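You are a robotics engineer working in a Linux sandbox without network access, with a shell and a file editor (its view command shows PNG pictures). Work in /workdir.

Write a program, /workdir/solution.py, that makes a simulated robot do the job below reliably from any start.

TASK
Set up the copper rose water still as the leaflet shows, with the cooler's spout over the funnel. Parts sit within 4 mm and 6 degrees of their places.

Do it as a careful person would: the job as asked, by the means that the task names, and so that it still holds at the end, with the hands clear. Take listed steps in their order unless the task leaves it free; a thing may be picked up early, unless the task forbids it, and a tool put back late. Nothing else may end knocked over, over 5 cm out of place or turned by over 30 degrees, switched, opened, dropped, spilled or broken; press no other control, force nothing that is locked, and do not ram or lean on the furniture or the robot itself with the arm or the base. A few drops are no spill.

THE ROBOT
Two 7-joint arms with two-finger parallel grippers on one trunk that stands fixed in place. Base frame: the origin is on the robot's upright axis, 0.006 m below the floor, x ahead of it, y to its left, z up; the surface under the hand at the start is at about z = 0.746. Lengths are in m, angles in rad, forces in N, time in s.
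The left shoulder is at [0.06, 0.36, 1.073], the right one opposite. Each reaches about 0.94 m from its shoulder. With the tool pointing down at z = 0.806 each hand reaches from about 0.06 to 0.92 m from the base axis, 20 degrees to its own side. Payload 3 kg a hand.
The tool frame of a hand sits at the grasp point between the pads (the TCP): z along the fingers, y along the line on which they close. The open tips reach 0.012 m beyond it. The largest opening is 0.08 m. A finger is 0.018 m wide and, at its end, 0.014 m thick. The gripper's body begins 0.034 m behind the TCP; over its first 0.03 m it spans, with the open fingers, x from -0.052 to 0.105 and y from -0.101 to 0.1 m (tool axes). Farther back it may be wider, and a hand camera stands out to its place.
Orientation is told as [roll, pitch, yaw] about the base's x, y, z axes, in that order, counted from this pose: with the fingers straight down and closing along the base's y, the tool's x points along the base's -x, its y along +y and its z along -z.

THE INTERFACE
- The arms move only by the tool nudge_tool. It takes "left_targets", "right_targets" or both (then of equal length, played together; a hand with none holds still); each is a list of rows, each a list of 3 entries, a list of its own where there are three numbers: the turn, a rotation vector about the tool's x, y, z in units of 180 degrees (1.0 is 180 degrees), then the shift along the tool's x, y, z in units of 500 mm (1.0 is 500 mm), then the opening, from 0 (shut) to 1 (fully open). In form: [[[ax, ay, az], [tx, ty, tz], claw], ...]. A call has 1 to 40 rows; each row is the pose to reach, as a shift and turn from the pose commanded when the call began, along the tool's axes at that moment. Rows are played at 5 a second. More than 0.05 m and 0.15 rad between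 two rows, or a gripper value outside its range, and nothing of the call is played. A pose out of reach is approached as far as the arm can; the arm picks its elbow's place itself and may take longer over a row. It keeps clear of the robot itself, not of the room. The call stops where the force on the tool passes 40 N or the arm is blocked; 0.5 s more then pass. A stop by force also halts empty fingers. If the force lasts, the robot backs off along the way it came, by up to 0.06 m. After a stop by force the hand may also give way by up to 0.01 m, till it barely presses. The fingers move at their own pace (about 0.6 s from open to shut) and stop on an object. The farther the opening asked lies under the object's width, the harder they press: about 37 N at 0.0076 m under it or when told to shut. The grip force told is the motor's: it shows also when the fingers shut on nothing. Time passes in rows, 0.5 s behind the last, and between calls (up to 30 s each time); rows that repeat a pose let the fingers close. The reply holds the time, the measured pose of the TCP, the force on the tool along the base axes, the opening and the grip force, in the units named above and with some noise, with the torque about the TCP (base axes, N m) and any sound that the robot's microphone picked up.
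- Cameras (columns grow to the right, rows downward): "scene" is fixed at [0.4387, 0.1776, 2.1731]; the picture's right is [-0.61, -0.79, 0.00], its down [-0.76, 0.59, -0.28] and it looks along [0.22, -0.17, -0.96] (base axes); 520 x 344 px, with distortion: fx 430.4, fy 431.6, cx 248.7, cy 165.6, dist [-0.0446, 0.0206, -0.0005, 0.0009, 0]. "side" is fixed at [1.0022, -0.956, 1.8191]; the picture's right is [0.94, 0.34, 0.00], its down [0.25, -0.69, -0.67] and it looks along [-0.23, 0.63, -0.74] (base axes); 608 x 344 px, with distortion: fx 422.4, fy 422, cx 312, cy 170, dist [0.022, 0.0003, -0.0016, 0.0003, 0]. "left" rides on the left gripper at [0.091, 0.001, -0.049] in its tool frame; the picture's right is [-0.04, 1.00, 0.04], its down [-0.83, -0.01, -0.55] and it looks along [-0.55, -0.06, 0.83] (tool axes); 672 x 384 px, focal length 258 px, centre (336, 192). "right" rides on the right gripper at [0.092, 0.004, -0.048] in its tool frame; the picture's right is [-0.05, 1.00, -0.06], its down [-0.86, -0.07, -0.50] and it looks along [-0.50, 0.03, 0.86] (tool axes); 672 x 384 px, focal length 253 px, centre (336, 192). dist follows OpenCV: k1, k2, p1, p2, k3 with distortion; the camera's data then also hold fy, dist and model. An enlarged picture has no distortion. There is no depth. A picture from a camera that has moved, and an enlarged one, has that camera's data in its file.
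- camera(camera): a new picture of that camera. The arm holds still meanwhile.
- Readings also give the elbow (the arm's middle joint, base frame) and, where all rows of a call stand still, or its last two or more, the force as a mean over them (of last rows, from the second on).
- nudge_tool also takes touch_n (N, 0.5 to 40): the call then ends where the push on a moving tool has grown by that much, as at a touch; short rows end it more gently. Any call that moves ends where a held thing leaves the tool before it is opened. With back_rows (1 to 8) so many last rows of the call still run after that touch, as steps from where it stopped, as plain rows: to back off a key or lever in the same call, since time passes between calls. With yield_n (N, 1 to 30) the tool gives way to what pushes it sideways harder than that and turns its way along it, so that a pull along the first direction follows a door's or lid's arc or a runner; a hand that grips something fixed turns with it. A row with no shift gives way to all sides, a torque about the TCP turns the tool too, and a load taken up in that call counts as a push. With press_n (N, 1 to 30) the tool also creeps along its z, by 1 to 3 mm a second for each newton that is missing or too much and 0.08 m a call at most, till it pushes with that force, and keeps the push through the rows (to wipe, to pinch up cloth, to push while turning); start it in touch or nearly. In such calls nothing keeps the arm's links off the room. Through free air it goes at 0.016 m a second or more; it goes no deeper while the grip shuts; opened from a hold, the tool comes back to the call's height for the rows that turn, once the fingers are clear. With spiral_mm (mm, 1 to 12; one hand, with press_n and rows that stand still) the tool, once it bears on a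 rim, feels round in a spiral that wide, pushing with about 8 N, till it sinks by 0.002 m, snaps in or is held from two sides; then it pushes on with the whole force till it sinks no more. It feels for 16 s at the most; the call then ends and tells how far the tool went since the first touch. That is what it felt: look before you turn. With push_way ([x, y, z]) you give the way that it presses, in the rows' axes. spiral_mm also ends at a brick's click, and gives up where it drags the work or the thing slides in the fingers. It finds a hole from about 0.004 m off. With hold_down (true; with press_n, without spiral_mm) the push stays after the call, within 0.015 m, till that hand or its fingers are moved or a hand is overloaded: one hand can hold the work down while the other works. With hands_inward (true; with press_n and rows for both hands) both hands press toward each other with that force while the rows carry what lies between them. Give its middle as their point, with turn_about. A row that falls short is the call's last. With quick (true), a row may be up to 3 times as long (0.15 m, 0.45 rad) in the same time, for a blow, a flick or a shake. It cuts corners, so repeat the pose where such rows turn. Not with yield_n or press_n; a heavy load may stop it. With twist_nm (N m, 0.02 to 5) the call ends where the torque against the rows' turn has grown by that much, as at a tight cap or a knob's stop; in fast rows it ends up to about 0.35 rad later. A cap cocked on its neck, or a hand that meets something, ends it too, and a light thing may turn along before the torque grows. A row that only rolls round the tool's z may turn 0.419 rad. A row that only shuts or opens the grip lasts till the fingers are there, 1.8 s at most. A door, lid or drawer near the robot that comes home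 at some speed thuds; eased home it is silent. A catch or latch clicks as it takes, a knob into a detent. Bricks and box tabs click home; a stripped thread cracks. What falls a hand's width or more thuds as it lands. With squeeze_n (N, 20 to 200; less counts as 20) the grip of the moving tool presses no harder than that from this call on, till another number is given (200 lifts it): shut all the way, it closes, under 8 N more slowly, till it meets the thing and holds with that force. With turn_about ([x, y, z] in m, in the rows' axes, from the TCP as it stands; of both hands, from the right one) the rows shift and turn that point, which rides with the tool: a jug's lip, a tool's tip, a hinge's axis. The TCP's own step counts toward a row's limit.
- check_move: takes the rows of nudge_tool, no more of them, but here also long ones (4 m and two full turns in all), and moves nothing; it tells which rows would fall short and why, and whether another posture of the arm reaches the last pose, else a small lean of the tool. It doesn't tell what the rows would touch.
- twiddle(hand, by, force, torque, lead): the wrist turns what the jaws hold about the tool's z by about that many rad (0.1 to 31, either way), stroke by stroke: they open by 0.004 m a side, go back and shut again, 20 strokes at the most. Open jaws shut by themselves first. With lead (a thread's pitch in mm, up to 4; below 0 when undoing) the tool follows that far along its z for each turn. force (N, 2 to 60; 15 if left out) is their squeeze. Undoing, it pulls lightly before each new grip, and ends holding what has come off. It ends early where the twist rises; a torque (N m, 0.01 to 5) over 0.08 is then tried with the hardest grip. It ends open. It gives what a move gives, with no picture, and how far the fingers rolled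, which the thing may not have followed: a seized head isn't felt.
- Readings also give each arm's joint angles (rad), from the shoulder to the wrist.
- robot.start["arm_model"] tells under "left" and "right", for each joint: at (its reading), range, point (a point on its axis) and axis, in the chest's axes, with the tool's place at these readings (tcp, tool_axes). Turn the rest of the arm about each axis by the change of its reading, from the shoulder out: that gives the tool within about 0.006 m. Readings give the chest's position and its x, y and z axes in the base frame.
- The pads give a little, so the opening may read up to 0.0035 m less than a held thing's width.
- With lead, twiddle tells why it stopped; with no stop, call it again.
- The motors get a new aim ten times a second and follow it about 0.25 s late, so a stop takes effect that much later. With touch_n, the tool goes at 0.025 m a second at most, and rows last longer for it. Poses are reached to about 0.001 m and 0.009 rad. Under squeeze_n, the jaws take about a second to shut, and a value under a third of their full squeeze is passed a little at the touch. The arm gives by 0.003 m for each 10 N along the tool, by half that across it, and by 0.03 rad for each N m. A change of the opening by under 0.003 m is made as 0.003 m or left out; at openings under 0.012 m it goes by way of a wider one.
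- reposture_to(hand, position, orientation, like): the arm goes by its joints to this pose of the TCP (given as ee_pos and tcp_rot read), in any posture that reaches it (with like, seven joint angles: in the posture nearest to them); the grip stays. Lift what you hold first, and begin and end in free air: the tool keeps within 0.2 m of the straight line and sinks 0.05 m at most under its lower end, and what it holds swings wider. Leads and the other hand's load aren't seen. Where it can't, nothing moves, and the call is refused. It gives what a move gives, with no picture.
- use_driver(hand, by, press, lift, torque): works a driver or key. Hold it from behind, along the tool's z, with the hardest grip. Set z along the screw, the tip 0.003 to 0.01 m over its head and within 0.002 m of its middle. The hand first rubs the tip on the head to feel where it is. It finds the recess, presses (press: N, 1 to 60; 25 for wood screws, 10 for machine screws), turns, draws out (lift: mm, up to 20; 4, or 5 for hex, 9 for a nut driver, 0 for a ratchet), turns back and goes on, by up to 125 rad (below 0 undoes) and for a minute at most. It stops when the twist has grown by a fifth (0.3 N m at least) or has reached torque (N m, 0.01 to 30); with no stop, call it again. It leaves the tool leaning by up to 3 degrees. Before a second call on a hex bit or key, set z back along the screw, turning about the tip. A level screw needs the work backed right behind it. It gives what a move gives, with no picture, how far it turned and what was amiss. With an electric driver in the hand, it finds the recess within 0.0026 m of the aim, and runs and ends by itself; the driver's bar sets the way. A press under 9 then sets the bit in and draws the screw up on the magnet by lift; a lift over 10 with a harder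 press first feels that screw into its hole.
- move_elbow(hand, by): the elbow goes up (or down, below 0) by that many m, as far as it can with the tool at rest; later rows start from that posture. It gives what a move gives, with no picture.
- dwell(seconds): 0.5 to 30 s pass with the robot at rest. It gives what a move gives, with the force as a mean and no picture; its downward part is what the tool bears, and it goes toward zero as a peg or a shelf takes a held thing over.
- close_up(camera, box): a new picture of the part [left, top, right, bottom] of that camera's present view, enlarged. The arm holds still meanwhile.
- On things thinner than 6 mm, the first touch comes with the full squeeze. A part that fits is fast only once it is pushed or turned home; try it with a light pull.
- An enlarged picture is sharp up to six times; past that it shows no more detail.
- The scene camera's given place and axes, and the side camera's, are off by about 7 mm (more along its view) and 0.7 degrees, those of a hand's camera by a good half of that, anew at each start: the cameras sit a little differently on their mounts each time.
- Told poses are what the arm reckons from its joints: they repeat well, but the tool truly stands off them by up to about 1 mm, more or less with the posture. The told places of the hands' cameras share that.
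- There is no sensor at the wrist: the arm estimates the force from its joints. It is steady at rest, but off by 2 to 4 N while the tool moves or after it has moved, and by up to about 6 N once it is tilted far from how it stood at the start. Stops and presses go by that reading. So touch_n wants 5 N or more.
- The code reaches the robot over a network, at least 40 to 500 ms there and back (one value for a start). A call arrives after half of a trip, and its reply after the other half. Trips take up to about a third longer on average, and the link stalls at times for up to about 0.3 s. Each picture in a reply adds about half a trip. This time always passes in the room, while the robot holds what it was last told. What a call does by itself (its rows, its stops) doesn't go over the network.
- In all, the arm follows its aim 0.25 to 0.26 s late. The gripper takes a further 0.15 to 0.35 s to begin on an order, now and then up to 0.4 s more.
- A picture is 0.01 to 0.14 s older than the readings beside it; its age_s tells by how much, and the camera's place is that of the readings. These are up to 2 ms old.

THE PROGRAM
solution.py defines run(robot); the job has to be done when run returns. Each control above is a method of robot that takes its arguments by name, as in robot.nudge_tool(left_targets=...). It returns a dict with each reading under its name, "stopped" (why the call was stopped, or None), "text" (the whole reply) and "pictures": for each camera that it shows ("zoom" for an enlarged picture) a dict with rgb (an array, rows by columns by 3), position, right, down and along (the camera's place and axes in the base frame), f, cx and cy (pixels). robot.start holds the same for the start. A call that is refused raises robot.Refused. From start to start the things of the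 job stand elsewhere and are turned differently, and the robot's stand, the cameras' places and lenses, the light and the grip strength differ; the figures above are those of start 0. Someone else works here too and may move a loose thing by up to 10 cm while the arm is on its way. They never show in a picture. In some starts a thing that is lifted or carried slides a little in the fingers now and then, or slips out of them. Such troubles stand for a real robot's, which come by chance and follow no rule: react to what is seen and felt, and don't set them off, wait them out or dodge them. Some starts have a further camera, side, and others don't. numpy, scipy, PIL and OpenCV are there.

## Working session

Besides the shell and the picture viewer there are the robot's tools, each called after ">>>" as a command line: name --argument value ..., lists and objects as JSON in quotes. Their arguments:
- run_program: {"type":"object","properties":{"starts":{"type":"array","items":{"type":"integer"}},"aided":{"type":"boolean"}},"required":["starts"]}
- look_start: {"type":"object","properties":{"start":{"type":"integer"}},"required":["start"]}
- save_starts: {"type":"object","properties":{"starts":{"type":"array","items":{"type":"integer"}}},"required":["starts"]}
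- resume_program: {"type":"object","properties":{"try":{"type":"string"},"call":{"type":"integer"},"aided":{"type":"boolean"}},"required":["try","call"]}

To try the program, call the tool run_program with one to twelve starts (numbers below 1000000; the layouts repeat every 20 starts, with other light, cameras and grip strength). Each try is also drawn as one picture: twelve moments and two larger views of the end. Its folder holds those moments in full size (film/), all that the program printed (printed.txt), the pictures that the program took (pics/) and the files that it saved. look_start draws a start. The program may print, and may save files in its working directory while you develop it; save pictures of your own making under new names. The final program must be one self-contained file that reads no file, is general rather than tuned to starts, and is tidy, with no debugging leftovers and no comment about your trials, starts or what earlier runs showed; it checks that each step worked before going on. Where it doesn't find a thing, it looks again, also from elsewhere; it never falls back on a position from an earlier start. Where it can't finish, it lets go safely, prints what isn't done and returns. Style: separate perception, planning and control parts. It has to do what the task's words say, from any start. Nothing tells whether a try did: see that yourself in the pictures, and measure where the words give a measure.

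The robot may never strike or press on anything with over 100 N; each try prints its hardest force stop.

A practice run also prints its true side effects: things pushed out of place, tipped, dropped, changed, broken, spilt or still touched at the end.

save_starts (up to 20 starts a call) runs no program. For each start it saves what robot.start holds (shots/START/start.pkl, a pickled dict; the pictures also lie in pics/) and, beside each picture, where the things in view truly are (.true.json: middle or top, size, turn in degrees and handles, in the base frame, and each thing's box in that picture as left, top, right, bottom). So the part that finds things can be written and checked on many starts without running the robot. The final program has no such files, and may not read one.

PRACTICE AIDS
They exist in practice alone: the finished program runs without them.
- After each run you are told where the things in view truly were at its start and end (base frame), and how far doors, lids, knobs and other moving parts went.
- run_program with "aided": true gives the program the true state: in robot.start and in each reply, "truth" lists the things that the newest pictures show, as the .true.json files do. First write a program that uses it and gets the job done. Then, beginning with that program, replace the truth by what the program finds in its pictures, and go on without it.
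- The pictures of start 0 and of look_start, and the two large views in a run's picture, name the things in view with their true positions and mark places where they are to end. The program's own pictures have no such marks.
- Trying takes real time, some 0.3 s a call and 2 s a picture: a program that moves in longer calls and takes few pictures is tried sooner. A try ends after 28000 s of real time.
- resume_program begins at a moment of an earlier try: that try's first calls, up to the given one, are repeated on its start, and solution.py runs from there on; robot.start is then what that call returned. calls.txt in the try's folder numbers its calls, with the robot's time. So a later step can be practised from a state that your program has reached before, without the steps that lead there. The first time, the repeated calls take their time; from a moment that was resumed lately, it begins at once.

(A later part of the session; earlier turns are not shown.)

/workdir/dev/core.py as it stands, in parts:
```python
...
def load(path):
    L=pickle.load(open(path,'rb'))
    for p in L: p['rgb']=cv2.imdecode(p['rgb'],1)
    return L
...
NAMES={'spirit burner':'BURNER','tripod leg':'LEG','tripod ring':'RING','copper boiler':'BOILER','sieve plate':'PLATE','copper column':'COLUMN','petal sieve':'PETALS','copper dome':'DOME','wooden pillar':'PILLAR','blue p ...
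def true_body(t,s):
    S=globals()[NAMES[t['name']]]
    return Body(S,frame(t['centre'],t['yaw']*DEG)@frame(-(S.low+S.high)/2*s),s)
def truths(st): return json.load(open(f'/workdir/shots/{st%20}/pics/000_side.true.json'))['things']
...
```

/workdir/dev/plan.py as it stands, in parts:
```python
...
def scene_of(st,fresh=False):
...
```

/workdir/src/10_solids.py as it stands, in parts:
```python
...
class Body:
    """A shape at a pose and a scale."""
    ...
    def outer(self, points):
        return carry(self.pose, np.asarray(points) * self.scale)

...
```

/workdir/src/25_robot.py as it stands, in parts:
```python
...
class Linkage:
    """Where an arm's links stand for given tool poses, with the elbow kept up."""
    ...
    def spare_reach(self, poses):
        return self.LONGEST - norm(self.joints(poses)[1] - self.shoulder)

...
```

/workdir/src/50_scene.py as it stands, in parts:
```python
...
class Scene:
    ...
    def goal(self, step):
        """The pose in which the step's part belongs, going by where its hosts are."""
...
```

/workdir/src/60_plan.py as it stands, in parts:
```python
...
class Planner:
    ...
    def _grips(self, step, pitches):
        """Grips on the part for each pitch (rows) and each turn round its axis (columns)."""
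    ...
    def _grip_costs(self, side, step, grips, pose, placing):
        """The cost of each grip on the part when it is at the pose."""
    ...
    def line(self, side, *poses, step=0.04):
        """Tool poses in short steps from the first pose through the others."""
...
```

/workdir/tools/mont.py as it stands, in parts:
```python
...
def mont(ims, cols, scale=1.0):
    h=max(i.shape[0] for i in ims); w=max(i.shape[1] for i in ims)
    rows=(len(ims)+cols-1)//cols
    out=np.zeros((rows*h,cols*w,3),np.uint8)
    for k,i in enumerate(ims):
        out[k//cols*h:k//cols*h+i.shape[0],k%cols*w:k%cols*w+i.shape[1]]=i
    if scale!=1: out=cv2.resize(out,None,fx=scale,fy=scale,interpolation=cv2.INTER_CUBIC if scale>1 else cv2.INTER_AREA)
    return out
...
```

```bash
cd /workdir && cat src/40_search.py src/45_calib.py src/50_scene.py src/60_plan.py
```

```text
# ======================================================================================
# Perception: searching for things
# ======================================================================================


def edge_scores(views, body, shifts, slack, others=()):
    """For each shift of the body, the share of its edges that the pictures show nearby."""
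    found, total = np.zeros(len(shifts)), np.zeros(len(shifts))
    step = norm(body.shape.high - body.shape.low) / 20
    for view in views:
        pixel = view.pixel_size(body.middle)
        if not view.shows(view.project(body.middle), -10 * step / pixel):
            continue
        points, _, normals, outline = view.trace(body, step, others)
        way = np.round(np.arctan2(normals[:, 1], normals[:, 0]) / np.pi * View.DIRECTIONS)
        rows, columns = view.lookup(shifts[:, None] + body.outer(points))
        response = view.response(int(2 ** np.clip(np.round(np.log2(slack / pixel)), 0, 3)))
        weight = view.unscreened[rows, columns] * np.where(outline, 1, 0.4)
        found += np.sum(weight * response[way.astype(int) % View.DIRECTIONS, rows, columns], 1)
        total += weight.sum(1)
    return found / (total + 10)


def ranked(views, bodies, shifts, slack, others=()):
    """Each body at its best shift, with its score, the best first."""
    results = []
    for body in bodies:
        scores = edge_scores(views, body, shifts, slack, others)
        results.append((body.at(displaced(body.pose, shifts[scores.argmax()])), scores.max()))
    return sorted(results, key=lambda result: -result[1])


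def clarity_of(views, body, others=()):
    """The share of the body's edges that the pictures show just where it is."""
    return edge_scores(views, body, np.zeros((1, 3)), MM, others)[0]


def turned_copies(body, step=10 * DEG):
    """The body in every turn about the upright through its middle that looks different."""
    period = body.shape.period if abs(body.pose[2, 2]) > 0.99 else 2 * np.pi
    return [body.at(frame(body.middle, yaw) @ frame(-body.middle) @ body.pose)
            for yaw in np.arange(0, max(period, step) - 1e-6, step)]


def find_table(views, height):
    guesses = [Body(TABLE, frame((0.52, -0.05, height), yaw * DEG)) for yaw in range(-16, 17, 2)]
    table = ranked(views, guesses, spread_over(0.18, 0.012), 10 * MM)[0][0]
    return fit_body(views, table, (0.01, 0.01, 0.005), (0, 0, 0.03), 20 * MM)


def find_leaflet(views, table):
    lean = displaced(np.eye(4), 0, (0, -LEAFLET_LEAN, 0))
    guesses = [Body(LEAFLET, table.pose @ frame((0.45, 0, 0), yaw * DEG) @ lean, 1.1)
               for yaw in range(-21, 22, 3)]
    places = grid(np.arange(-0.13, 0.13, 0.006), np.arange(-0.3, 0.3, 0.04), [0])
    pose = ranked(views, guesses, places, 5 * MM)[0][0].pose
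    guesses = [Body(LEAFLET, pose, scale) for scale in np.arange(0.95, 1.35, 0.03)]
    places = grid(np.arange(-0.012, 0.013, 0.004), np.arange(-0.08, 0.08, 0.004), [0])
    return ranked(views, guesses, places, 3 * MM)[0][0]


class Survey:
    """What wide views from several sides tell about the things on the table."""
    CELL, LAYER = 4 * MM, 8 * MM
    XS, YS = np.arange(0.38, 1.2, CELL), np.arange(-0.82, 0.76, CELL)
    COLOURS = ("warm", "brass", "blue", "dark", "other")

    def __init__(self, views, table):
        self.views, self.table = views, table
        self.maps = [self._colour_map(view) for view in views]
        self._layers = {}

    def _colour_map(self, view):
        """How well each pixel fits each colour, taking the table's as neutral."""
        tones = np.log(view.smooth - 25) @ View.TONES
        samples = view.lookup(self.table.outer(spread_over(1, 0.02) * [0.2, 0.58, 0] + [0.22, 0, 0]))
        tones -= np.median(tones[samples][view.unscreened[samples] > 0], 0)
        light, vivid = tones[..., 0], np.hypot(tones[..., 1], tones[..., 2])
        hue = np.arctan2(tones[..., 2], tones[..., 1]) / DEG
        warm = ramp(vivid, 0.15, 0.3) * ramp(abs(hue - 55), 55, 40)
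        brass = warm * ramp(hue, 45, 58)
        blue = ramp(vivid, 0.2, 0.4) * ramp(abs(hue + 122), 45, 30)
        dark = ramp(light, -0.3, -0.55) * ramp(vivid, 0.5, 0.35)
        busy = ramp(view.response(4).astype(np.float32).max(0), 0.3, 0.7)
        other = busy * (1 - 0.5 * np.maximum(warm, blue))
        return np.dstack([warm, brass, blue, dark, other]).astype(np.float32)

    def layer(self, colour, height):
        """Over the table at one height: the share of the views that see the colour there."""
        level = int(max(height - self.table.origin[2], 0) / self.LAYER)
        if level not in self._layers:
            points = grid(self.XS, self.YS, [self.table.origin[2] + (level + 0.5) * self.LAYER])
            votes, count = 0, 0.3
            for view, colours in zip(self.views, self.maps):
                pixels = view.lookup(points)
                seen = view.unscreened[pixels][:, None]
                votes, count = votes + colours[pixels] * seen, count + seen
            self._layers[level] = np.float16(votes / count).T.reshape(-1, len(self.XS), len(self.YS))
        return self._layers[level][self.COLOURS.index(colour)].astype(np.float32)

    def _likely_places(self, bodies, others, count):
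        """Copies of the bodies where their colour is and the others are not."""
        free = np.zeros((len(self.XS), len(self.YS)), np.uint8)
        for body in (self.table, *others):
            cells = (body.outer(body.shape.filling)[:, 1::-1] - [self.YS[0], self.XS[0]]) / self.CELL
            cv2.fillConvexPoly(free, cv2.convexHull(np.int32(cells + 0.5)), int(body is self.table))
        places = []
        for body in bodies:
            points = body.outer(body.shape.filling[:60]) - body.middle * (1 - UP)
            share = np.mean([np.roll(self.layer(body.shape.colour, point[2]) * free,
                                     -np.round(0.9 * point[:2] / self.CELL).astype(int), (0, 1))
                             for point in points], 0)
            for i, j in np.argwhere((share == cv2.dilate(share, np.ones((9, 9)))) & (share > 0.3)):
                places.append((share[i, j], body, [self.XS[i], self.YS[j], 0]))
        places.sort(key=lambda place: -place[0])
        return [(body.at(displaced(body.pose, place - body.middle * (1 - UP))), share)
                for share, body, place in places[:count]]

    def find(self, body, others=(), slack=3 * MM):
        """The body at the place and turn on the table that fit it best, and its score."""
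        copies = turned_copies(body)
        results = []
        for guess, share in self._likely_places(copies, others, 12 + len(copies)):
            (guess, score), = ranked(self.views, [guess], spread_over(15 * MM, slack), slack)
            results.append((guess, score * share, share))
        results.sort(key=lambda result: -result[1])
        fits = []
        for guess, _, share in results[:3]:
            turn = (0, 0, 0.1 * (len(copies) > 1))
            guess, _ = fit_body(self.views, guess, (0.005, 0.005, 0), turn, 2 * slack, others,
                                frame(guess.middle))
            fits.append((guess, share * clarity_of(self.views, guess, others)))
        return max(fits, key=lambda fit: fit[1], default=(body, 0.0))
# ======================================================================================
# Perception: how a hand's camera truly sits
# ======================================================================================


def fingertip_view(pictures):
    """A blend of pictures from one hand, in which only its own fingers stay sharp."""
    return View({**pictures[0], "rgb": np.median([picture["rgb"] for picture in pictures], 0)})


def rough_mount(view, fingertips):
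    """The shift of the camera that puts the fingertips where the picture shows them."""
    across = np.arange(-10, 11) * MM
    shifts = grid(across, across, 2.4 * across) @ view.pose[:3, :3].T
    (seen, _), = ranked([view], [fingertips], shifts, MM)
    return frame((fingertips.origin - seen.origin) @ view.pose[:3, :3])


def fit_mount(board_views, board, finger_view, fingertips, rough):
    """The correction to the told camera pose, the board, and the share of edges found."""
    def fit(start):
        def unpack(values):
            pose = displaced(start.pose, values[:3], values[3] * UP)
            return displaced(rough, values[5:8], values[8:]), Body(BOARD, pose, start.scale + values[4])

        def model(values, view):
            mount, body = unpack(values)
            return fingertips if view is finger_view else body, view.told @ mount

        spread = [0.01, 0.01, 0.01, 0.05, 0.03] + [0.001] * 3 + [0.007] * 3
        values, _, quality = fit_edges([*board_views, finger_view], model, spread, 10 * MM)
        return *unpack(values), quality

    return max((fit(Body(BOARD, displaced(board.pose, rise * UP), board.scale * growth))
                for rise in (-8 * MM, 0, 8 * MM) for growth in (0.98, 1.02)),
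               key=lambda result: result[2])
# ======================================================================================
# Perception: where everything is
# ======================================================================================


class Scene:
    """The bodies on the table by name, and which of the parts are in place."""
    FOUND = 0.38

    def __init__(self, views, table, board):
        self.scale = board.scale
        self.level = board.outer(BOARD.low)[2]
        table = table.at(displaced(table.pose, (self.level - table.origin[2]) * UP))
        self.bodies = {"table": table, "walls": Body(WALLS, table.pose), "board": board,
                       "leaflet": find_leaflet(views, table)}
        self.installed = []

    def without(self, *names):
        return [body for name, body in self.bodies.items() if name not in names]

    def around(self, body, *names):
        """The things that stand near enough to hide some of the body, but for the named."""
        return [other for other in self.without("table", "walls", *names)
                if other.distance(body.middle) < 0.15]

    def standing(self, shape):
        return Body(shape, frame((0, 0, self.level - shape.low[2] * self.scale)), self.scale)

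    def take_stock(self, views):
        """Finds the racks and all the parts that are not in place, from scratch."""
        survey = Survey(views, self.bodies["table"])
        self.bodies = {name: self.bodies[name]
                       for name in ("table", "walls", "board", "leaflet", *self.installed)}
        loose = sorted((step for step in STEPS if step.name not in self.installed),
                       key=lambda step: -np.prod(step.shape.high - step.shape.low))
        self._find(survey, "pipe rack", PIPE_RACK if "pipe" in self.installed else RACKED_PIPE)
        self._find(survey, "small parts rack", SMALL_PARTS_RACK)
        self._find(survey, "leg rack", LEG_RACK)
        self._look_in_racks(views)
        for step in loose:
            if step.stands:
                self._find(survey, step.name, step.shape)

    def _find(self, survey, name, shape):
        body, score = survey.find(self.standing(shape), self.without("table", "walls"))
        if score > self.FOUND:
            self.bodies[name] = body

    def _look_in_racks(self, views):
        if "pipe rack" in self.bodies:
            self.bodies["pipe rack"] = replace(self.bodies["pipe rack"], shape=PIPE_RACK)
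        self._look_in_slots(views, "pipe rack", ["pipe"], PIPE, [(0, 0, 0)])
        self._look_in_slots(views, "leg rack", LEGS, LEG, LEG_SLOTS)
        for step in STEPS:
            if step.name in RACK_SLOTS:
                slots = np.array([(1, 1, 1), (-1, 1, 1)]) * RACK_SLOTS[step.name]
                self._look_in_slots(views, "small parts rack", [step.name], step.shape, slots)

    def _look_in_slots(self, views, rack_name, names, shape, slots):
        if rack_name not in self.bodies:
            return
        rack = self.bodies[rack_name]
        guesses = [replace(rack, shape=shape, pose=rack.pose @ frame(np.array(slot) * MM * rack.scale))
                   for slot in slots]
        found = [body for body, score in ranked(views, guesses, spread_over(6 * MM, MM), MM, [rack])
                 if score > self.FOUND]
        self.bodies.update(zip((name for name in names if name not in self.installed), found))

    def goal(self, step):
        """The pose in which the step's part belongs, going by where its hosts are."""
        on_hosts = np.array([self.bodies[joint.host].outer(np.array(joint.on_host) * MM)
                             for joint in step.joints])
        on_part = np.array([joint.on_part for joint in step.joints]) * MM * self.scale
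        yaw = yaw_of(self.bodies["board"].pose)
        if len(step.joints) > 1:
            there, here = ((points - points.mean(0)) @ [1, 1j, 0] for points in (on_hosts, on_part))
            yaw = np.angle(there @ here.conj())
        return frame(on_hosts.mean(0), yaw) @ frame(-on_part.mean(0))
# ======================================================================================
# Planning: grips and ways
# ======================================================================================

PAD_MIDDLE = 3 * MM


def openings(step, scale):
    """The jaws' opening to come to the part, on it, and to let it go."""
    width = step.width * MM * scale
    if step.from_inside:
        width -= 28 * MM
        return width - 16 * MM, width, width - 12 * MM
    return min(width + 18 * MM, FULL_OPENING), width, min(width + 10 * MM, FULL_OPENING)


def raised(poses, height):
    poses = poses.copy()
    poses[..., 2, 3] += height
    return poses


def likenesses(shape):
    """Turns about the shape's axis after which it looks the same."""
    return np.array([frame(yaw=yaw) for yaw in np.arange(0, 6.28, shape.period or 15 * DEG)])


@dataclass(frozen=True)
class Transfer:
    """One hand takes a part with a grip (a tool pose in the part's frame) to a pose."""
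    side: str
    grip: np.ndarray
    goal: np.ndarray
    cost: float


class Planner:
    PITCHES = np.arange(-42, 55, 6) * DEG
    HAND_OVER_COST = 3.0

    def __init__(self, linkages):
        self.linkages = linkages
        self.scene = None

    def gaps(self, side, poses, width, obstacles, load=None):
        """For each obstacle and tool pose, how far the arm and its load stay clear."""
        balls = hand_balls(width)
        if load is not None:
            points = load.outer(load.shape.filling)
            balls = np.vstack([balls, np.insert(points, 3, 4 * MM, axis=1)])
        forearm, radii = self.linkages[side].forearm_balls(poses)
        centres = np.einsum("nij,kj->nki", poses[:, :3, :3], balls[:, :3]) + poses[:, None, :3, 3]
        centres, radii = np.hstack([centres, forearm]), np.hstack([balls[:, 3], radii])
        gaps = []
        for body in obstacles:
            gap = norm(centres - body.middle) - norm(body.corners[0] - body.middle)
            near = gap - radii < 0.04
            gap[near] = body.distance(centres[near])
            gaps.append((gap - radii).min(1))
        return np.array(gaps)

    def costs(self, side, poses, width, obstacles, rise):
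        """How awkward it is to come straight down to each tool pose; inf if impossible."""
        linkage = self.linkages[side]
        reach = np.minimum(linkage.spare_reach(poses), linkage.spare_reach(raised(poses, rise)))
        turn = linkage.spare_turn(poses)
        costs = np.where((reach > 0) & (turn > 0),
                         0.5 * ramp(reach, 0.03, 0) + 0.5 * ramp(turn, 0.3, 0), np.inf)
        for height in (0, rise / 2):
            possible = np.isfinite(costs)
            gaps = self.gaps(side, raised(poses[possible], height), width, obstacles)
            costs[possible] += np.where(gaps > 0, 1.5 * ramp(gaps, 0.02, 0) ** 2, np.inf).sum(0)
        return costs

    def _grips(self, step, pitches):
        """Grips on the part for each pitch (rows) and each turn round its axis (columns)."""
        pitch, yaw = grid(pitches, np.arange(24) * 15 * DEG).T
        values = np.zeros((len(pitch), 6))
        values[:, 0] = step.grip_x * self.scene.scale * MM
        values[:, 2] = (step.lowest * self.scene.scale + 9 * np.cos(pitch) + 9 * abs(np.sin(pitch))) * MM
        values[:, 4], values[:, 5] = pitch, yaw
        return (tool_poses(values) @ frame(-PAD_MIDDLE * UP)).reshape(-1, 24, 4, 4)

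    def _grip_costs(self, side, step, grips, pose, placing):
        """The cost of each grip on the part when it is at the pose."""
        wide, _, released = openings(step, self.scene.scale)
        obstacles = [*self.scene.without(step.name), Body(step.shape, pose, self.scene.scale)]
        tools = pose @ grips.reshape(-1, 4, 4)
        costs = self.costs(side, tools, released if placing else wide, obstacles,
                           step.depth * MM + 0.03 if placing else 0.05)
        lean = np.arccos(np.clip(-tools[:, 2, 2], -1, 1)) / (30 * DEG)
        camera_low = tools[:, 2, 0] < 0
        return (costs + lean ** 2 * np.where(camera_low, 1.0, 0.5)).reshape(grips.shape[:-2])

    @staticmethod
    def _best_grip(step, picking, placing):
        """The least cost of taking and placing with one grip, and that grip's index."""
        alike = round(step.shape.period / (15 * DEG)) or 1
        total = picking + np.tile(placing.reshape(len(placing), -1, alike).min(1), 24 // alike)
        return total.min(), np.unravel_index(total.argmin(), total.shape)

    def transfer(self, step):
        """The best next move for the part: to its place, or to a spot to take it anew from."""
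        start, goal = self.scene.bodies[step.name].pose, self.scene.goal(step)
        grips = self._grips(step, self.PITCHES)

        def costs_at(pose, placing):
            return {side: self._grip_costs(side, step, grips, pose, placing) for side in SIDES}

        def best(picking, placing, pose, extra=0.0):
            options = [(side, *self._best_grip(step, picking[side], placing[side])) for side in SIDES]
            side, cost, index = min(options, key=lambda option: option[1])
            return Transfer(side, grips[index], pose, cost + extra)

        at_start, at_goal = costs_at(start, False), costs_at(goal, True)
        plans = [best(at_start, at_goal, None)]
        if step.stands and plans[0].cost > 2 * self.HAND_OVER_COST:
            for spot in self.free_spots(step):
                there = costs_at(spot, False)
                onward = best(there, at_goal, None).cost
                plans.append(best(at_start, there, spot, onward + self.HAND_OVER_COST))
        return min(plans, key=lambda plan: plan.cost)

    def free_spots(self, step):
        """Poses of the part standing on bare table where both hands reach."""
        table = self.scene.bodies["table"]
        places = table.outer(grid(np.arange(0.05, 0.25, 0.01), np.arange(-0.4, 0.4, 0.01), [0]))
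        room = np.min([body.distance(places + 0.01 * UP)
                       for body in self.scene.without("table", step.name)], 0)
        merit = np.minimum(room, 0.09) - 0.15 * norm(places[:, :2] - [0.55, 0])
        merit[room < step.shape.high[0] + 0.015] = -np.inf
        spots = []
        while len(spots) < 3 and np.isfinite(merit.max()):
            spots.append(places[merit.argmax()])
            merit[norm(places - spots[-1]) < 0.08] = -np.inf
        yaws = np.arange(0, step.shape.period or 1, 60 * DEG)
        return [frame(spot, yaw) for spot in spots for yaw in yaws]

    def turn_to_place(self, side, step, load, goal):
        """The turn of the held part, of those that look alike, that is best to place it with."""
        turns = likenesses(step.shape)
        costs = self._grip_costs(side, step, turns @ inverse(load.pose), goal, True)
        return turns[costs.argmin()] if np.isfinite(costs.min()) else None

    def line(self, side, *poses, step=0.04):
        """Tool poses in short steps from the first pose through the others."""
        corners = [self.linkages[side].values(pose) for pose in poses]
        values = []
        for start, end in zip(corners, corners[1:]):
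            count = int(max(norm((end - start)[:3]) / step, norm((end - start)[3:]) / 0.125)) + 1
            values.extend(np.linspace(start, end, count + 1)[1:])
        return tool_poses(values)

    def way(self, side, start, goal, width, obstacles, load=None):
        """Tool poses that lead from start to goal through free air; None if there are none."""
        linkage = self.linkages[side]
        ends = self.gaps(side, np.array([start, goal]), width, obstacles, load)
        first, last = linkage.values(start), linkage.values(goal)
        best, best_room = None, -np.inf
        for rise, draw in sorted(itertools.product((0, 0.03, 0.06, 0.1, 0.15, 0.2, 0.26),
                                                   (0, 0.08, 0.16, 0.24)), key=sum):
            values = np.linspace(first, last, 4)
            values[:, 2] = max(first[2], last[2]) + rise
            values[1:3, 0] = np.maximum(values[1:3, 0] - draw, np.minimum(values[1:3, 0], 0.5))
            poses = linkage.within_reach(self.line(side, start, *tool_poses(values), goal, step=0.02))
            spare = np.min([gap[:, None] + 0.25 * norm(poses[:, :3, 3] - end[:3, 3]) - 8 * MM
                            for gap, end in zip(ends.T, (start, goal))], 0)
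            room = (self.gaps(side, poses, width, obstacles, load) - np.minimum(spare, 0.02)).min()
            if room > 0:
                return poses
            if room > best_room:
                best, best_room = poses, room
        return best if best_room > -0.01 else None
```

```bash
cd /workdir && cat dev/core.py dev/plan.py dev/base.py dev/survey_run.py dev/cal3.py tools/show.py tools/mont.py; ls runs
```

```text
import sys,glob,pickle,re; sys.path[:0]=['/workdir/dev','/workdir/tools']
for _f in sorted(glob.glob('/workdir/src/*.py')): exec(compile(open(_f).read(),_f,'exec'))
from mont import mont
np.set_printoptions(precision=2,suppress=True,linewidth=170)
def load(path):
    L=pickle.load(open(path,'rb'))
    for p in L: p['rgb']=cv2.imdecode(p['rgb'],1)
    return L
def draw(view,bodies,others=(),k=1,im=None):
    im=cv2.resize(view.rgb[...,::-1],None,fx=k,fy=k,interpolation=cv2.INTER_CUBIC) if im is None else im
    for b in bodies:
        _,px,_,o=view.trace(b,max(MM,5*view.pixel_size(b.middle)/k),[x for x in others if x is not b])
        for p,f in zip(px[view.shows(px)],o[view.shows(px)]): cv2.circle(im,tuple(np.round(((p+.5)*k-.5)*16).astype(int)),13,(0,255,0) if f else (255,255,0),-1,cv2.LINE_AA,4)
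    return im
def fit_dims(make,d0,groups,reach=2*MM,sd=1.0,shift=(3e-3,)*3,turn=(.02,)*3):
    """groups: list of [views, pose]; each has its own free pose. d in mm."""
    d=np.array(d0,float); d0=d.copy(); n=len(d); X=np.zeros((len(groups),6)); sp=np.r_[shift,turn]+1e-9
    for tol in np.r_[np.geomspace(reach/2,.25*MM,7),.25*MM,.25*MM]:
        for it in range(2):
            S=make(d); Sd=[make(d+1e-4*e) for e in np.eye(n)]
            N=np.diag(np.r_[np.ones(n)/np.square(sd),np.tile(1/sp**2,len(groups))]); g=-N@np.r_[d-d0,X.ravel()]; Q=[]
            for gi,(views,pose,scale) in enumerate(groups):
                B=lambda x,S=S: Body(S,displaced(pose,x[:3],x[3:]),scale); b=B(X[gi])
                for v in views:
                    m=EdgeMatch(v,b,3*tol); step=np.clip(5*m.pixel,MM,4*MM); eye=b.inner(v.eye)
                    if not len(m.points): continue
                    allp=S.edges(eye,step)[0]; from scipy.spatial import cKDTree
                    J=np.zeros((len(m.points),len(g)))
                    for j,s in enumerate(Sd):
                        q=s.edges(eye,step)[0]; dist,idx=cKDTree(q).query(m.points)
                        J[:,j]=np.where(dist<5e-6,np.sum((v.project(b.outer(q[idx]))-m.pixels)*m.normals,1)/1e-4,0)
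                    for j in range(6): J[:,n+gi*6+j]=m.shift(B(X[gi]+1e-6*np.eye(6)[j]))/1e-6
                    gap,tr=m.nearest(np.zeros(len(J)),tol); w=tr*np.where(m.outline,1,.4)/max(tol/m.pixel,1)**2/2
                    N+=(J.T*w)@J; g+=J.T@(w*gap); Q.append(m.nearest(np.zeros(len(J)),.5*MM)[1][m.outline].mean())
            dx=np.linalg.solve(N,g); d+=dx[:n]; X+=dx[n:].reshape(-1,6)
    S=make(d)
    return d,np.sqrt(np.diag(np.linalg.inv(N)))[:n],[Body(S,displaced(p,x[:3],x[3:]),sc) for (_,p,sc),x in zip(groups,X)],np.array(Q)
import json
NAMES={'spirit burner':'BURNER','tripod leg':'LEG','tripod ring':'RING','copper boiler':'BOILER','sieve plate':'PLATE','copper column':'COLUMN','petal sieve':'PETALS','copper dome':'DOME','wooden pillar':'PILLAR','blue phial':'PHIAL','small funnel':'FUNNEL','copper cooler':'COOLER','cooling coil':'COIL','swan neck pipe':'PIPE'}
def true_body(t,s):
    S=globals()[NAMES[t['name']]]
    return Body(S,frame(t['centre'],t['yaw']*DEG)@frame(-(S.low+S.high)/2*s),s)
def truths(st): return json.load(open(f'/workdir/shots/{st%20}/pics/000_side.true.json'))['things']
def survey_log(st): return load(f'/workdir/runs/{"007" if st<10 else "008"}_start{st}/log.pkl')
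def mkview(p,M=np.eye(4)):
    pos,R,w,_=p['arms'][p['cam']]; T=frame(pos); T[:3,:3]=R
    return View(p,M,fingers(T,w))
from core import *
import time,os
B=pickle.load(open('dev/boards.pkl','rb'))
st0=pickle.load(open('shots/0/start.pkl','rb'))
def scene_of(st,fresh=False):
    f=f'dev/scene{st}.pkl'; names={id(v):k for k,v in globals().items() if isinstance(v,Shape)}
    if fresh or not os.path.exists(f):
        L=survey_log(st); V=[mkview(p,B[st,p['cam']][0]) for p in L if p['tag']=='full']
        t,q=find_table(V,.746); S=Scene(V,t,Body(BOARD,B[st,'left'][1],B[st,'left'][2])); S.take_stock(V)
        err=[min([norm((b.origin-true_body(t,S.scale).origin)[:2]) for b in S.bodies.values() if b.shape is true_body(t,1).shape]+[9]) for t in truths(st)]
        print(st,'table',round(q,2),t.origin*1e3,'leaf',S.bodies['leaflet'].scale.round(2),'n',len(S.bodies),'err',round(max(err)*1e3,1))
        pickle.dump((S.scale,S.level,{k:(names[id(b.shape)],b.pose,b.scale) for k,b in S.bodies.items()}),open(f,'wb'))
    S=Scene.__new__(Scene); S.scale,S.level,b=pickle.load(open(f,'rb')); S.bodies={k:Body(globals()[n],p,s) for k,(n,p,s) in b.items()}; S.installed=[]
    return S
if __name__=='__main__':
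  for st in map(int,sys.argv[1:]):
    S=scene_of(st); P=Planner({h:Linkage(h,st0) for h in SIDES}); P.scene=S; o=[]; t0=time.time()
    for step in STEPS:
        for k in range(3):
            T=P.transfer(step); v=P.linkages[T.side].values(S.bodies[step.name].pose@T.grip)
            o.append(f'{step.name[:4]} {T.side[0]}{v[4]/DEG:.0f}:{T.cost:.0f}'+('>' if T.goal is not None else ''))
            S.bodies[step.name]=S.bodies[step.name].at(S.goal(step) if T.goal is None else T.goal)
            if T.goal is None: break
    print(st,round(time.time()-t0),*o,flush=True)
import numpy as np, pickle, cv2
from scipy.spatial.transform import Rotation as Rot
R0=np.diag([-1.,1,-1])
def toolR(yaw,pitch,roll=0):
    return Rot.from_euler('xyz',[roll,pitch,yaw]).as_matrix()@R0
class Arm:
    def __init__(s,robot,h):
        s.robot=robot; s.h=h; s.g=1.0; s.yaw=0; s.read(robot.start)
    def read(s,r):
        s.r=r; s.p=np.array(r[s.h+'_ee_pos']); e=r[s.h+'_tcp_rot']; s.R=Rot.from_euler('xyz',e).as_matrix()@R0
        s.roll,s.pitch=e[:2]; s.yaw+=(e[2]-s.yaw+np.pi)%(2*np.pi)-np.pi
        s.F=np.array(r[s.h+'_force']); s.w=r[s.h+'_width']
    def go(s,p=None,yaw=None,pitch=None,roll=0,step=0.04,hold=1,**kw):
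        a=np.r_[s.p,s.yaw,s.pitch,s.roll]; b=np.r_[s.p if p is None else p, s.yaw if yaw is None else yaw, s.pitch if pitch is None else pitch,roll]
        n=int(max(np.linalg.norm((b-a)[:3])/step,np.linalg.norm((b-a)[3:])/0.135))+1
        W=[a+(b-a)*k/n for k in range(1,n+1)]+[b]*hold
        while W:
            c,W=W[:20],W[20:]
            rows=[[(Rot.from_matrix(s.R.T@toolR(*w[3:])).as_rotvec()/np.pi).tolist(),(s.R.T@(w[:3]-s.p)/0.5).tolist(),s.g] for w in c]
            r=s.robot.nudge_tool(**{s.h+'_targets':rows},**kw); s.yaw=c[-1][3]; s.read(r)
            if r['stopped']: print('STOP',s.h,r['stopped']); break
            if np.linalg.norm(s.p-c[-1][:3])>0.004: print('SHORT',s.h,s.p,c[-1]); break
        return r
    def grip(s,w,**kw):
        s.g=float(np.clip(w/0.08,0,1)); r=s.robot.nudge_tool(**{s.h+'_targets':[[[0,0,0],[0,0,0],s.g]]*3},**kw); s.read(r); return r
def proj(pic,X):
    d=np.asarray(X)-pic['position']; z=d@pic['along']
    return np.stack([pic['f']*(d@pic['right'])/z+pic['cx'],pic.get('fy',pic['f'])*(d@pic['down'])/z+pic['cy']],-1),z
class Log:
    def __init__(s,robot,arms): s.robot=robot; s.arms=arms; s.items=[]; s.mount={}
    def add(s,tag,cam,r,key):
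        p=dict(r['pictures'][key]); p['rgb']=cv2.imencode('.png',p['rgb'])[1]; p.update(tag=tag,cam=cam,truth=r.get('truth'),arms={h:(a.p.copy(),a.R.copy(),a.w,a.r[h+'_joint angles']) for h,a in s.arms.items()}); s.items.append(p); return p
    def shot(s,tag,cam): return s.add(tag,cam,s.robot.camera(camera=cam),cam)
    def box(s,tag,cam,box): return s.add(tag,cam,s.robot.close_up(camera=cam,box=[int(round(v)) for v in box]),'zoom')
    def now(s,cam):
        st=s.robot.start; p=dict(st['pictures'][cam])
        if cam in s.arms:
            a=s.arms[cam]; Rs=Rot.from_euler('xyz',st[cam+'_tcp_rot']).as_matrix()@R0; D=a.R@Rs.T
            p['position']=a.p+D@(p['position']-st[cam+'_ee_pos'])
            for k in('right','down','along'): p[k]=D@p[k]
        return p
    def at(s,tag,cam,X,rad):
        p=s.now(cam); (u,v),z=proj(p,X); H,W=p['rgb'].shape[:2]
        h=float(np.clip(p['f']*rad/z,H/12,H/2)); w=h*W/H
        u=np.clip(u,w,W-w); v=np.clip(v,h,H-h)
        return s.box(tag,cam,[u-w,v-h,u+w,v+h])
    def save(s,name='log.pkl'): pickle.dump(s.items,open(name,'wb'))
def load(path):
    L=pickle.load(open(path,'rb'))
    for p in L: p['rgb']=cv2.imdecode(p['rgb'],1)
    return L
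CAM=np.array([0.091,0,-0.049]); LOOK=np.array([-0.52,0,0.854])
def view_pose(X,yaw,pitch,dist,look=LOOK):
    R=toolR(yaw,pitch); return np.asarray(X)-R@(CAM+dist*np.asarray(look))
def hand_points(w):
    P=[]
    for y in np.linspace(-.092,.092,13):
        P+=[(x,y,-.046,.011) for x in(-.011,.011)]+[(x,y,-.085,.014) for x in(-.018,.018)]
    P+=[(-.041,y,z,.013) for y in(-.008,.008) for z in(-.06,-.08)]+[(.091,0,-.049,.018),(.07,0,-.065,.008),(.05,0,-.075,.008)]
    for s in(-1,1): P+=[(0,s*(w/2+.007),.003,.010),(0,s*(w/2+.010),-.012,.011),(0,s*(w/2+.017),-.027,.012)]
    return np.array(P)
def clear(p,R,w,obs):
    H=hand_points(w); X=p+H[:,:3]@R.T
    d=np.hypot(X[:,None,0]-obs[:,0],X[:,None,1]-obs[:,1])-obs[:,2]; h=X[:,None,2]-obs[:,3]
    return (np.hypot(np.maximum(d,0),np.maximum(h,0))+np.minimum(np.maximum(d,h),0)-H[:,3:]).min()
def reach(h,p,R):
    S=np.array([.06,.36 if h=='left' else -.36,1.073]); z=R[:,2]; d=p-.207*z-S; a=d@z; r=np.linalg.norm(d-a*z)
    return np.hypot(a,r-.088)
def swivel(a):
    S=np.array([.06,.36 if a.h=='left' else -.36,1.073]); z=a.R[:,2]; d=a.p-.207*z-S; d/=np.linalg.norm(d)
    e=np.array(a.r[a.h+'_elbow'])-S; side=np.cross([0,0,1],d); side/=np.linalg.norm(side)
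    return round(float(np.degrees(np.arctan2(e@side,e@np.cross(d,side)))))
_go=Arm.go
def go(s,*a,**k):
    r=_go(s,*a,**k)
    open('moves.txt','a').write(f"{s.h} {s.p} yaw {s.yaw:.2f} pitch {s.pitch:.2f} sw {swivel(s)} el {r[s.h+'_elbow']} q {r[s.h+'_joint angles']} F {s.F}\n"); return r
Arm.go=go
import sys; sys.path.insert(0,'/workdir/dev')
from base import *
def run(robot):
    A={h:Arm(robot,h) for h in('left','right')}; L=Log(robot,A); l,r=A['left'],A['right']
    l.go([0.45,0.40,1.08]); r.go([0.45,-0.48,1.08])
    L.at('leaflet','scene',[1.05,-0.06,0.85],0.22)
    L.box('scene','scene',[0,0,520,344])
    for a,sg in((l,1),(r,-1)):
        for x,y,yaw,pitch in[(0.60,0.32,0,0),(0.74,0.40,-1.57,0.15),(0.76,0.26,-3.0,0.35),(0.68,0.12,-1.3,0),(0.62,0.08,0,0),(0.72,0.12,1.2,0)]:
            a.go([x,sg*y-0.05,1.03],sg*yaw,pitch,hold=3)
            L.shot('full',a.h)
            if yaw<1: L.at('cal',a.h,[0.80,-0.06,0.76],0.15)
        a.go([0.45,sg*0.44-0.04,1.08],0,0)
    L.save()
    pickle.dump(robot.start['arm_model'],open('arm.pkl','wb'))
from core import *
import time
B={}
for st in range(20):
    L=survey_log(st); T={t['name']:t for t in truths(st)}; o=[]
    for h in('left','right'):
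        F=[p for p in L if p['tag']=='full' and p['cam']==h]; fv=fingertip_view(F); pos,R,w,_=F[0]['arms'][h]; tool=frame(pos); tool[:3,:3]=R
        tips=Body(OPEN_FINGERTIPS,tool); M0=rough_mount(fv,tips)
        S=Survey([mkview(p,M0) for p in F],.742)
        R=S.find(Body(BOARD,frame([0,0,.742+.021]),.96),slack=5*MM)
        V=[mkview(p,M0) for p in L if p['tag']=='cal' and p['cam']==h]
        M,b,q=fit_mount(V,R[0][0],fv,tips,M0)
        o+=[(M0-M)[:3,3]*1e3,round(b.origin[2]*1e3-22*b.scale-T['copper boiler']['foot_top_z'][0]*1e3,1),round(b.scale,4),round(q,2)]
        B[st,h]=(M,b.pose,b.scale)
    print(st,*o)
pickle.dump(B,open('dev/boards.pkl','wb'))
import sys,re; sys.path[:0]=['/workdir/dev','/workdir/tools']
from base import *; from mont import mont
L=[p for p in load(sys.argv[1]+'/log.pkl') if re.search(sys.argv[2],p['tag'])]
crop=(lambda i:i[::-1,::-1][:,120:552]) if len(sys.argv)>5 else (lambda i:i)
cv2.imwrite('/workdir/pics/m.png',mont([crop(p['rgb'])[...,::-1] for p in L],int(sys.argv[3]),float(sys.argv[4])))
import sys, cv2, numpy as np
def mont(ims, cols, scale=1.0):
    h=max(i.shape[0] for i in ims); w=max(i.shape[1] for i in ims)
    rows=(len(ims)+cols-1)//cols
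    out=np.zeros((rows*h,cols*w,3),np.uint8)
    for k,i in enumerate(ims):
        out[k//cols*h:k//cols*h+i.shape[0],k%cols*w:k%cols*w+i.shape[1]]=i
    if scale!=1: out=cv2.resize(out,None,fx=scale,fy=scale,interpolation=cv2.INTER_CUBIC if scale>1 else cv2.INTER_AREA)
    return out
if __name__=='__main__':
    cv2.imwrite(sys.argv[1],mont([cv2.imread(f) for f in sys.argv[4:]],int(sys.argv[2]),float(sys.argv[3])))
002_start0
003_start0
004_start0
005_start0
006_start0
007_start0
007_start1
007_start2
007_start3
007_start4
007_start5
007_start6
007_start7
007_start8
007_start9
008_start10
008_start11
008_start12
008_start13
008_start14
008_start15
008_start16
008_start17
008_start18
008_start19
009_start0
010_start0
```

View /workdir/start0/pics/000_side.png

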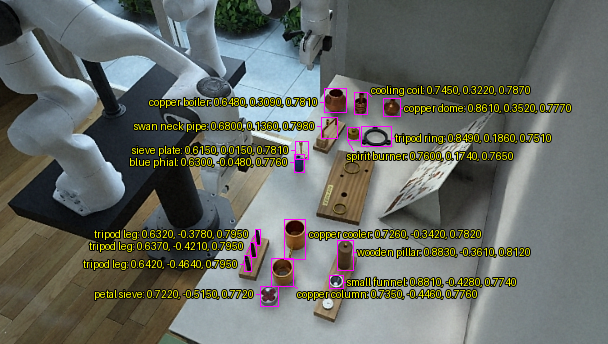

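```bash
cd /workdir && cat > dev/why.py <<'E'
from plan import *
def why(st,name,upto=True):
    S=scene_of(st); P=Planner({h:Linkage(h,st0) for h in SIDES}); P.scene=S
    for step in STEPS:
        if step.name==name: break
        S.bodies[step.name]=S.bodies[step.name].at(S.goal(step))
    grips=P._grips(step,P.PITCHES)
    print(st,name,'start',S.bodies[name].origin*1e3,'goal',S.goal(step)[:3,3]*1e3)
    for side in SIDES:
        for placing,pose in((0,S.bodies[name].pose),(1,S.goal(step))):
            c=P._grip_costs(side,step,grips,pose,placing)
            T=pose@grips.reshape(-1,4,4); r=P.linkages[side].spare_reach(T).reshape(c.shape)
            print(side,'place' if placing else 'pick ',' '.join(f'{x:4.1f}' for x in c.min(1)))
            print('   reach  ',' '.join(f'{x*1e3:4.0f}' for x in r.max(1)))
if __name__=='__main__':
    why(1,'ring'); why(3,'first leg'); why(2,'ring'); why(0,'coil')
E
python dev/why.py
```

```text
1 ring start [856.29  97.76 743.2 ] goal [825.65 -62.11 830.76]
left pick   inf  inf  inf  inf  inf  inf  inf  inf  inf  inf  inf  4.5  inf  inf  inf  inf  inf
   reach     33   29   22   11   -2  -18  -36  -55  -36  -18   -2   11   22   29   33   32   27
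left place  3.7  3.1  2.8  inf  inf  inf  inf  inf  inf  inf  inf  inf  2.5  2.8  3.3  3.3  4.3
   reach     22   14    4   -9  -25  -43  -62  -84  -62  -43  -25   -9    4   14   22   26   26
right pick   inf  inf  inf  inf  inf  inf  inf  inf  inf  inf  inf  inf  inf  inf  inf  inf  inf
   reach    -42  -48  -56  -67  -81  -97 -115 -135 -115  -97  -81  -67  -56  -48  -42  -40  -41
right place  3.2  2.6  2.2  1.9  1.7  1.7  inf  inf  inf  1.7  1.5  1.8  2.1  2.3  2.4  2.8  3.8
   reach     72   66   56   43   27   10  -10  -31  -10   10   27   43   56   66   72   73   63
3 first leg start [611.3  188.55 738.46] goal [871.75  -5.44 740.31]
left pick   3.8  3.3  2.8  2.2  1.6  1.5  1.4  1.4  1.3  1.4  1.4  1.6  1.8  2.0  2.2  2.5  2.8
   reach    250  251  276  276  264  248  230  210  230  248  264  276  276  251  250  252  255
left place  inf  inf  inf  inf  inf  inf  inf  inf  inf  inf  inf  inf  inf  inf  inf  inf  inf
   reach     -1   -8  -17  -30  -44  -62  -81 -101  -81  -62  -44  -30  -17   -8   -1    2    2
right pick   4.2  3.5  3.0  2.5  2.0  1.6  1.4  1.6  1.6  1.6  1.7  1.9  2.2  2.5  2.8  3.1  3.4
   reach    106  102   93   81   67   50   31   11   31   50   67   81   93  102  106   99   89
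right place  inf  inf  inf  inf  inf  inf  inf  inf  inf  inf  inf  inf  inf  inf  inf  inf  inf
   reach      3   -4  -13  -26  -40  -57  -76  -97  -76  -57  -40  -26  -13   -4    3    6    5
2 ring start [857.46 141.88 743.97] goal [825.65 -46.12 828.64]
left pick   inf  inf  inf  inf  3.0  inf  inf  inf  inf  inf  2.9  2.6  2.6  2.9  3.2  4.2  6.8
   reach     45   41   34   23   10   -6  -24  -44  -24   -6   10   23   34   41   45   45   36
left place  3.7  3.1  2.6  inf  inf  inf  inf  inf  inf  inf  inf  inf  2.4  2.7  3.1  3.7  4.5
   reach     28   21   11   -2  -18  -36  -55  -76  -55  -36  -18   -2   11   21   28   32   31
right pick   inf  inf  inf  inf  inf  inf  inf  inf  inf  inf  inf  inf  inf  inf  inf  inf  inf
   reach    -65  -70  -79  -90 -104 -120 -138 -158 -138 -120 -104  -90  -79  -70  -65  -63  -63
right place  3.2  2.6  2.3  2.0  1.8  1.9  inf  inf  inf  1.9  1.7  1.8  2.0  2.2  2.4  3.0  3.8
   reach     67   60   50   37   22    4  -16  -37  -16    4   22   37   50   60   67   71   70
0 coil start [745.21 323.84 745.12] goal [ 813.88 -120.63  871.67]
left pick   2.6  2.1  1.6  1.3  1.0  0.8  0.7  0.7  0.7  0.7  0.8  1.0  1.1  1.4  1.6  1.9  2.3
   reach    169  192  185  174  160  143  124  103  124  143  160  174  185  192  169  167  168
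left place  inf  inf  inf  inf  inf  inf  inf  inf  inf  inf  inf  inf  inf  inf  inf  inf  4.2
   reach     14    3  -11  -27  -44  -64  -85 -107  -85  -64  -44  -27  -11    3   14   21   26
right pick   inf  inf  inf  inf  inf  inf  inf  inf  inf  inf  inf  inf  inf  inf  inf  inf  inf
   reach    -74  -81  -92 -105 -120 -138 -157 -178 -157 -138 -120 -105  -92  -81  -74  -70  -69
right place  3.5  3.0  2.6  2.2  1.9  1.9  2.1  inf  2.6  2.2  2.1  2.1  2.4  2.5  2.6  2.8  3.2
   reach    117  107   93   77   59   39   17   -5   17   39   59   77   93  107  117  125  127
```

```bash
cd /workdir && cat > dev/lay.py <<'E'
from core import *
ims=[]
B=pickle.load(open('dev/boards.pkl','rb'))
for st in range(20):
    im=np.full((260,520,3),255,np.uint8)
    def px(p): return (int(250-p[1]*350),int(250-(p[0]-.45)*350))
    b=Body(BOARD,B[st,'left'][1],B[st,'left'][2]); cv2.fillConvexPoly(im,cv2.convexHull(np.array([px(c) for c in b.corners])),(150,200,230)); cv2.circle(im,px(b.origin),9,(0,0,0),1)
    for t in truths(st):
        b=true_body(t,1); r=b.shape.high[1]
        cv2.circle(im,px(b.origin),int(r*350),(0,0,200),1)
        if 'pipe' in t['name']: cv2.line(im,px(b.origin),px(b.outer([.125,0,0])),(0,0,200),2)
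        cv2.putText(im,NAMES[t['name']][:3].lower(),px(b.origin),0,.33,(0,0,0),1,cv2.LINE_AA)
    for sg in(1,-1): cv2.circle(im,px([.06,.36*sg]),int(.785*350),(0,160,0),1)
    cv2.putText(im,str(st),(5,20),0,.6,(0,0,0),2); cv2.rectangle(im,(0,0),(519,259),(0,0,0),1); ims.append(im)
cv2.imwrite('pics/m.png',mont(ims,4))
E
python dev/lay.py
```

```text
(no output)
```

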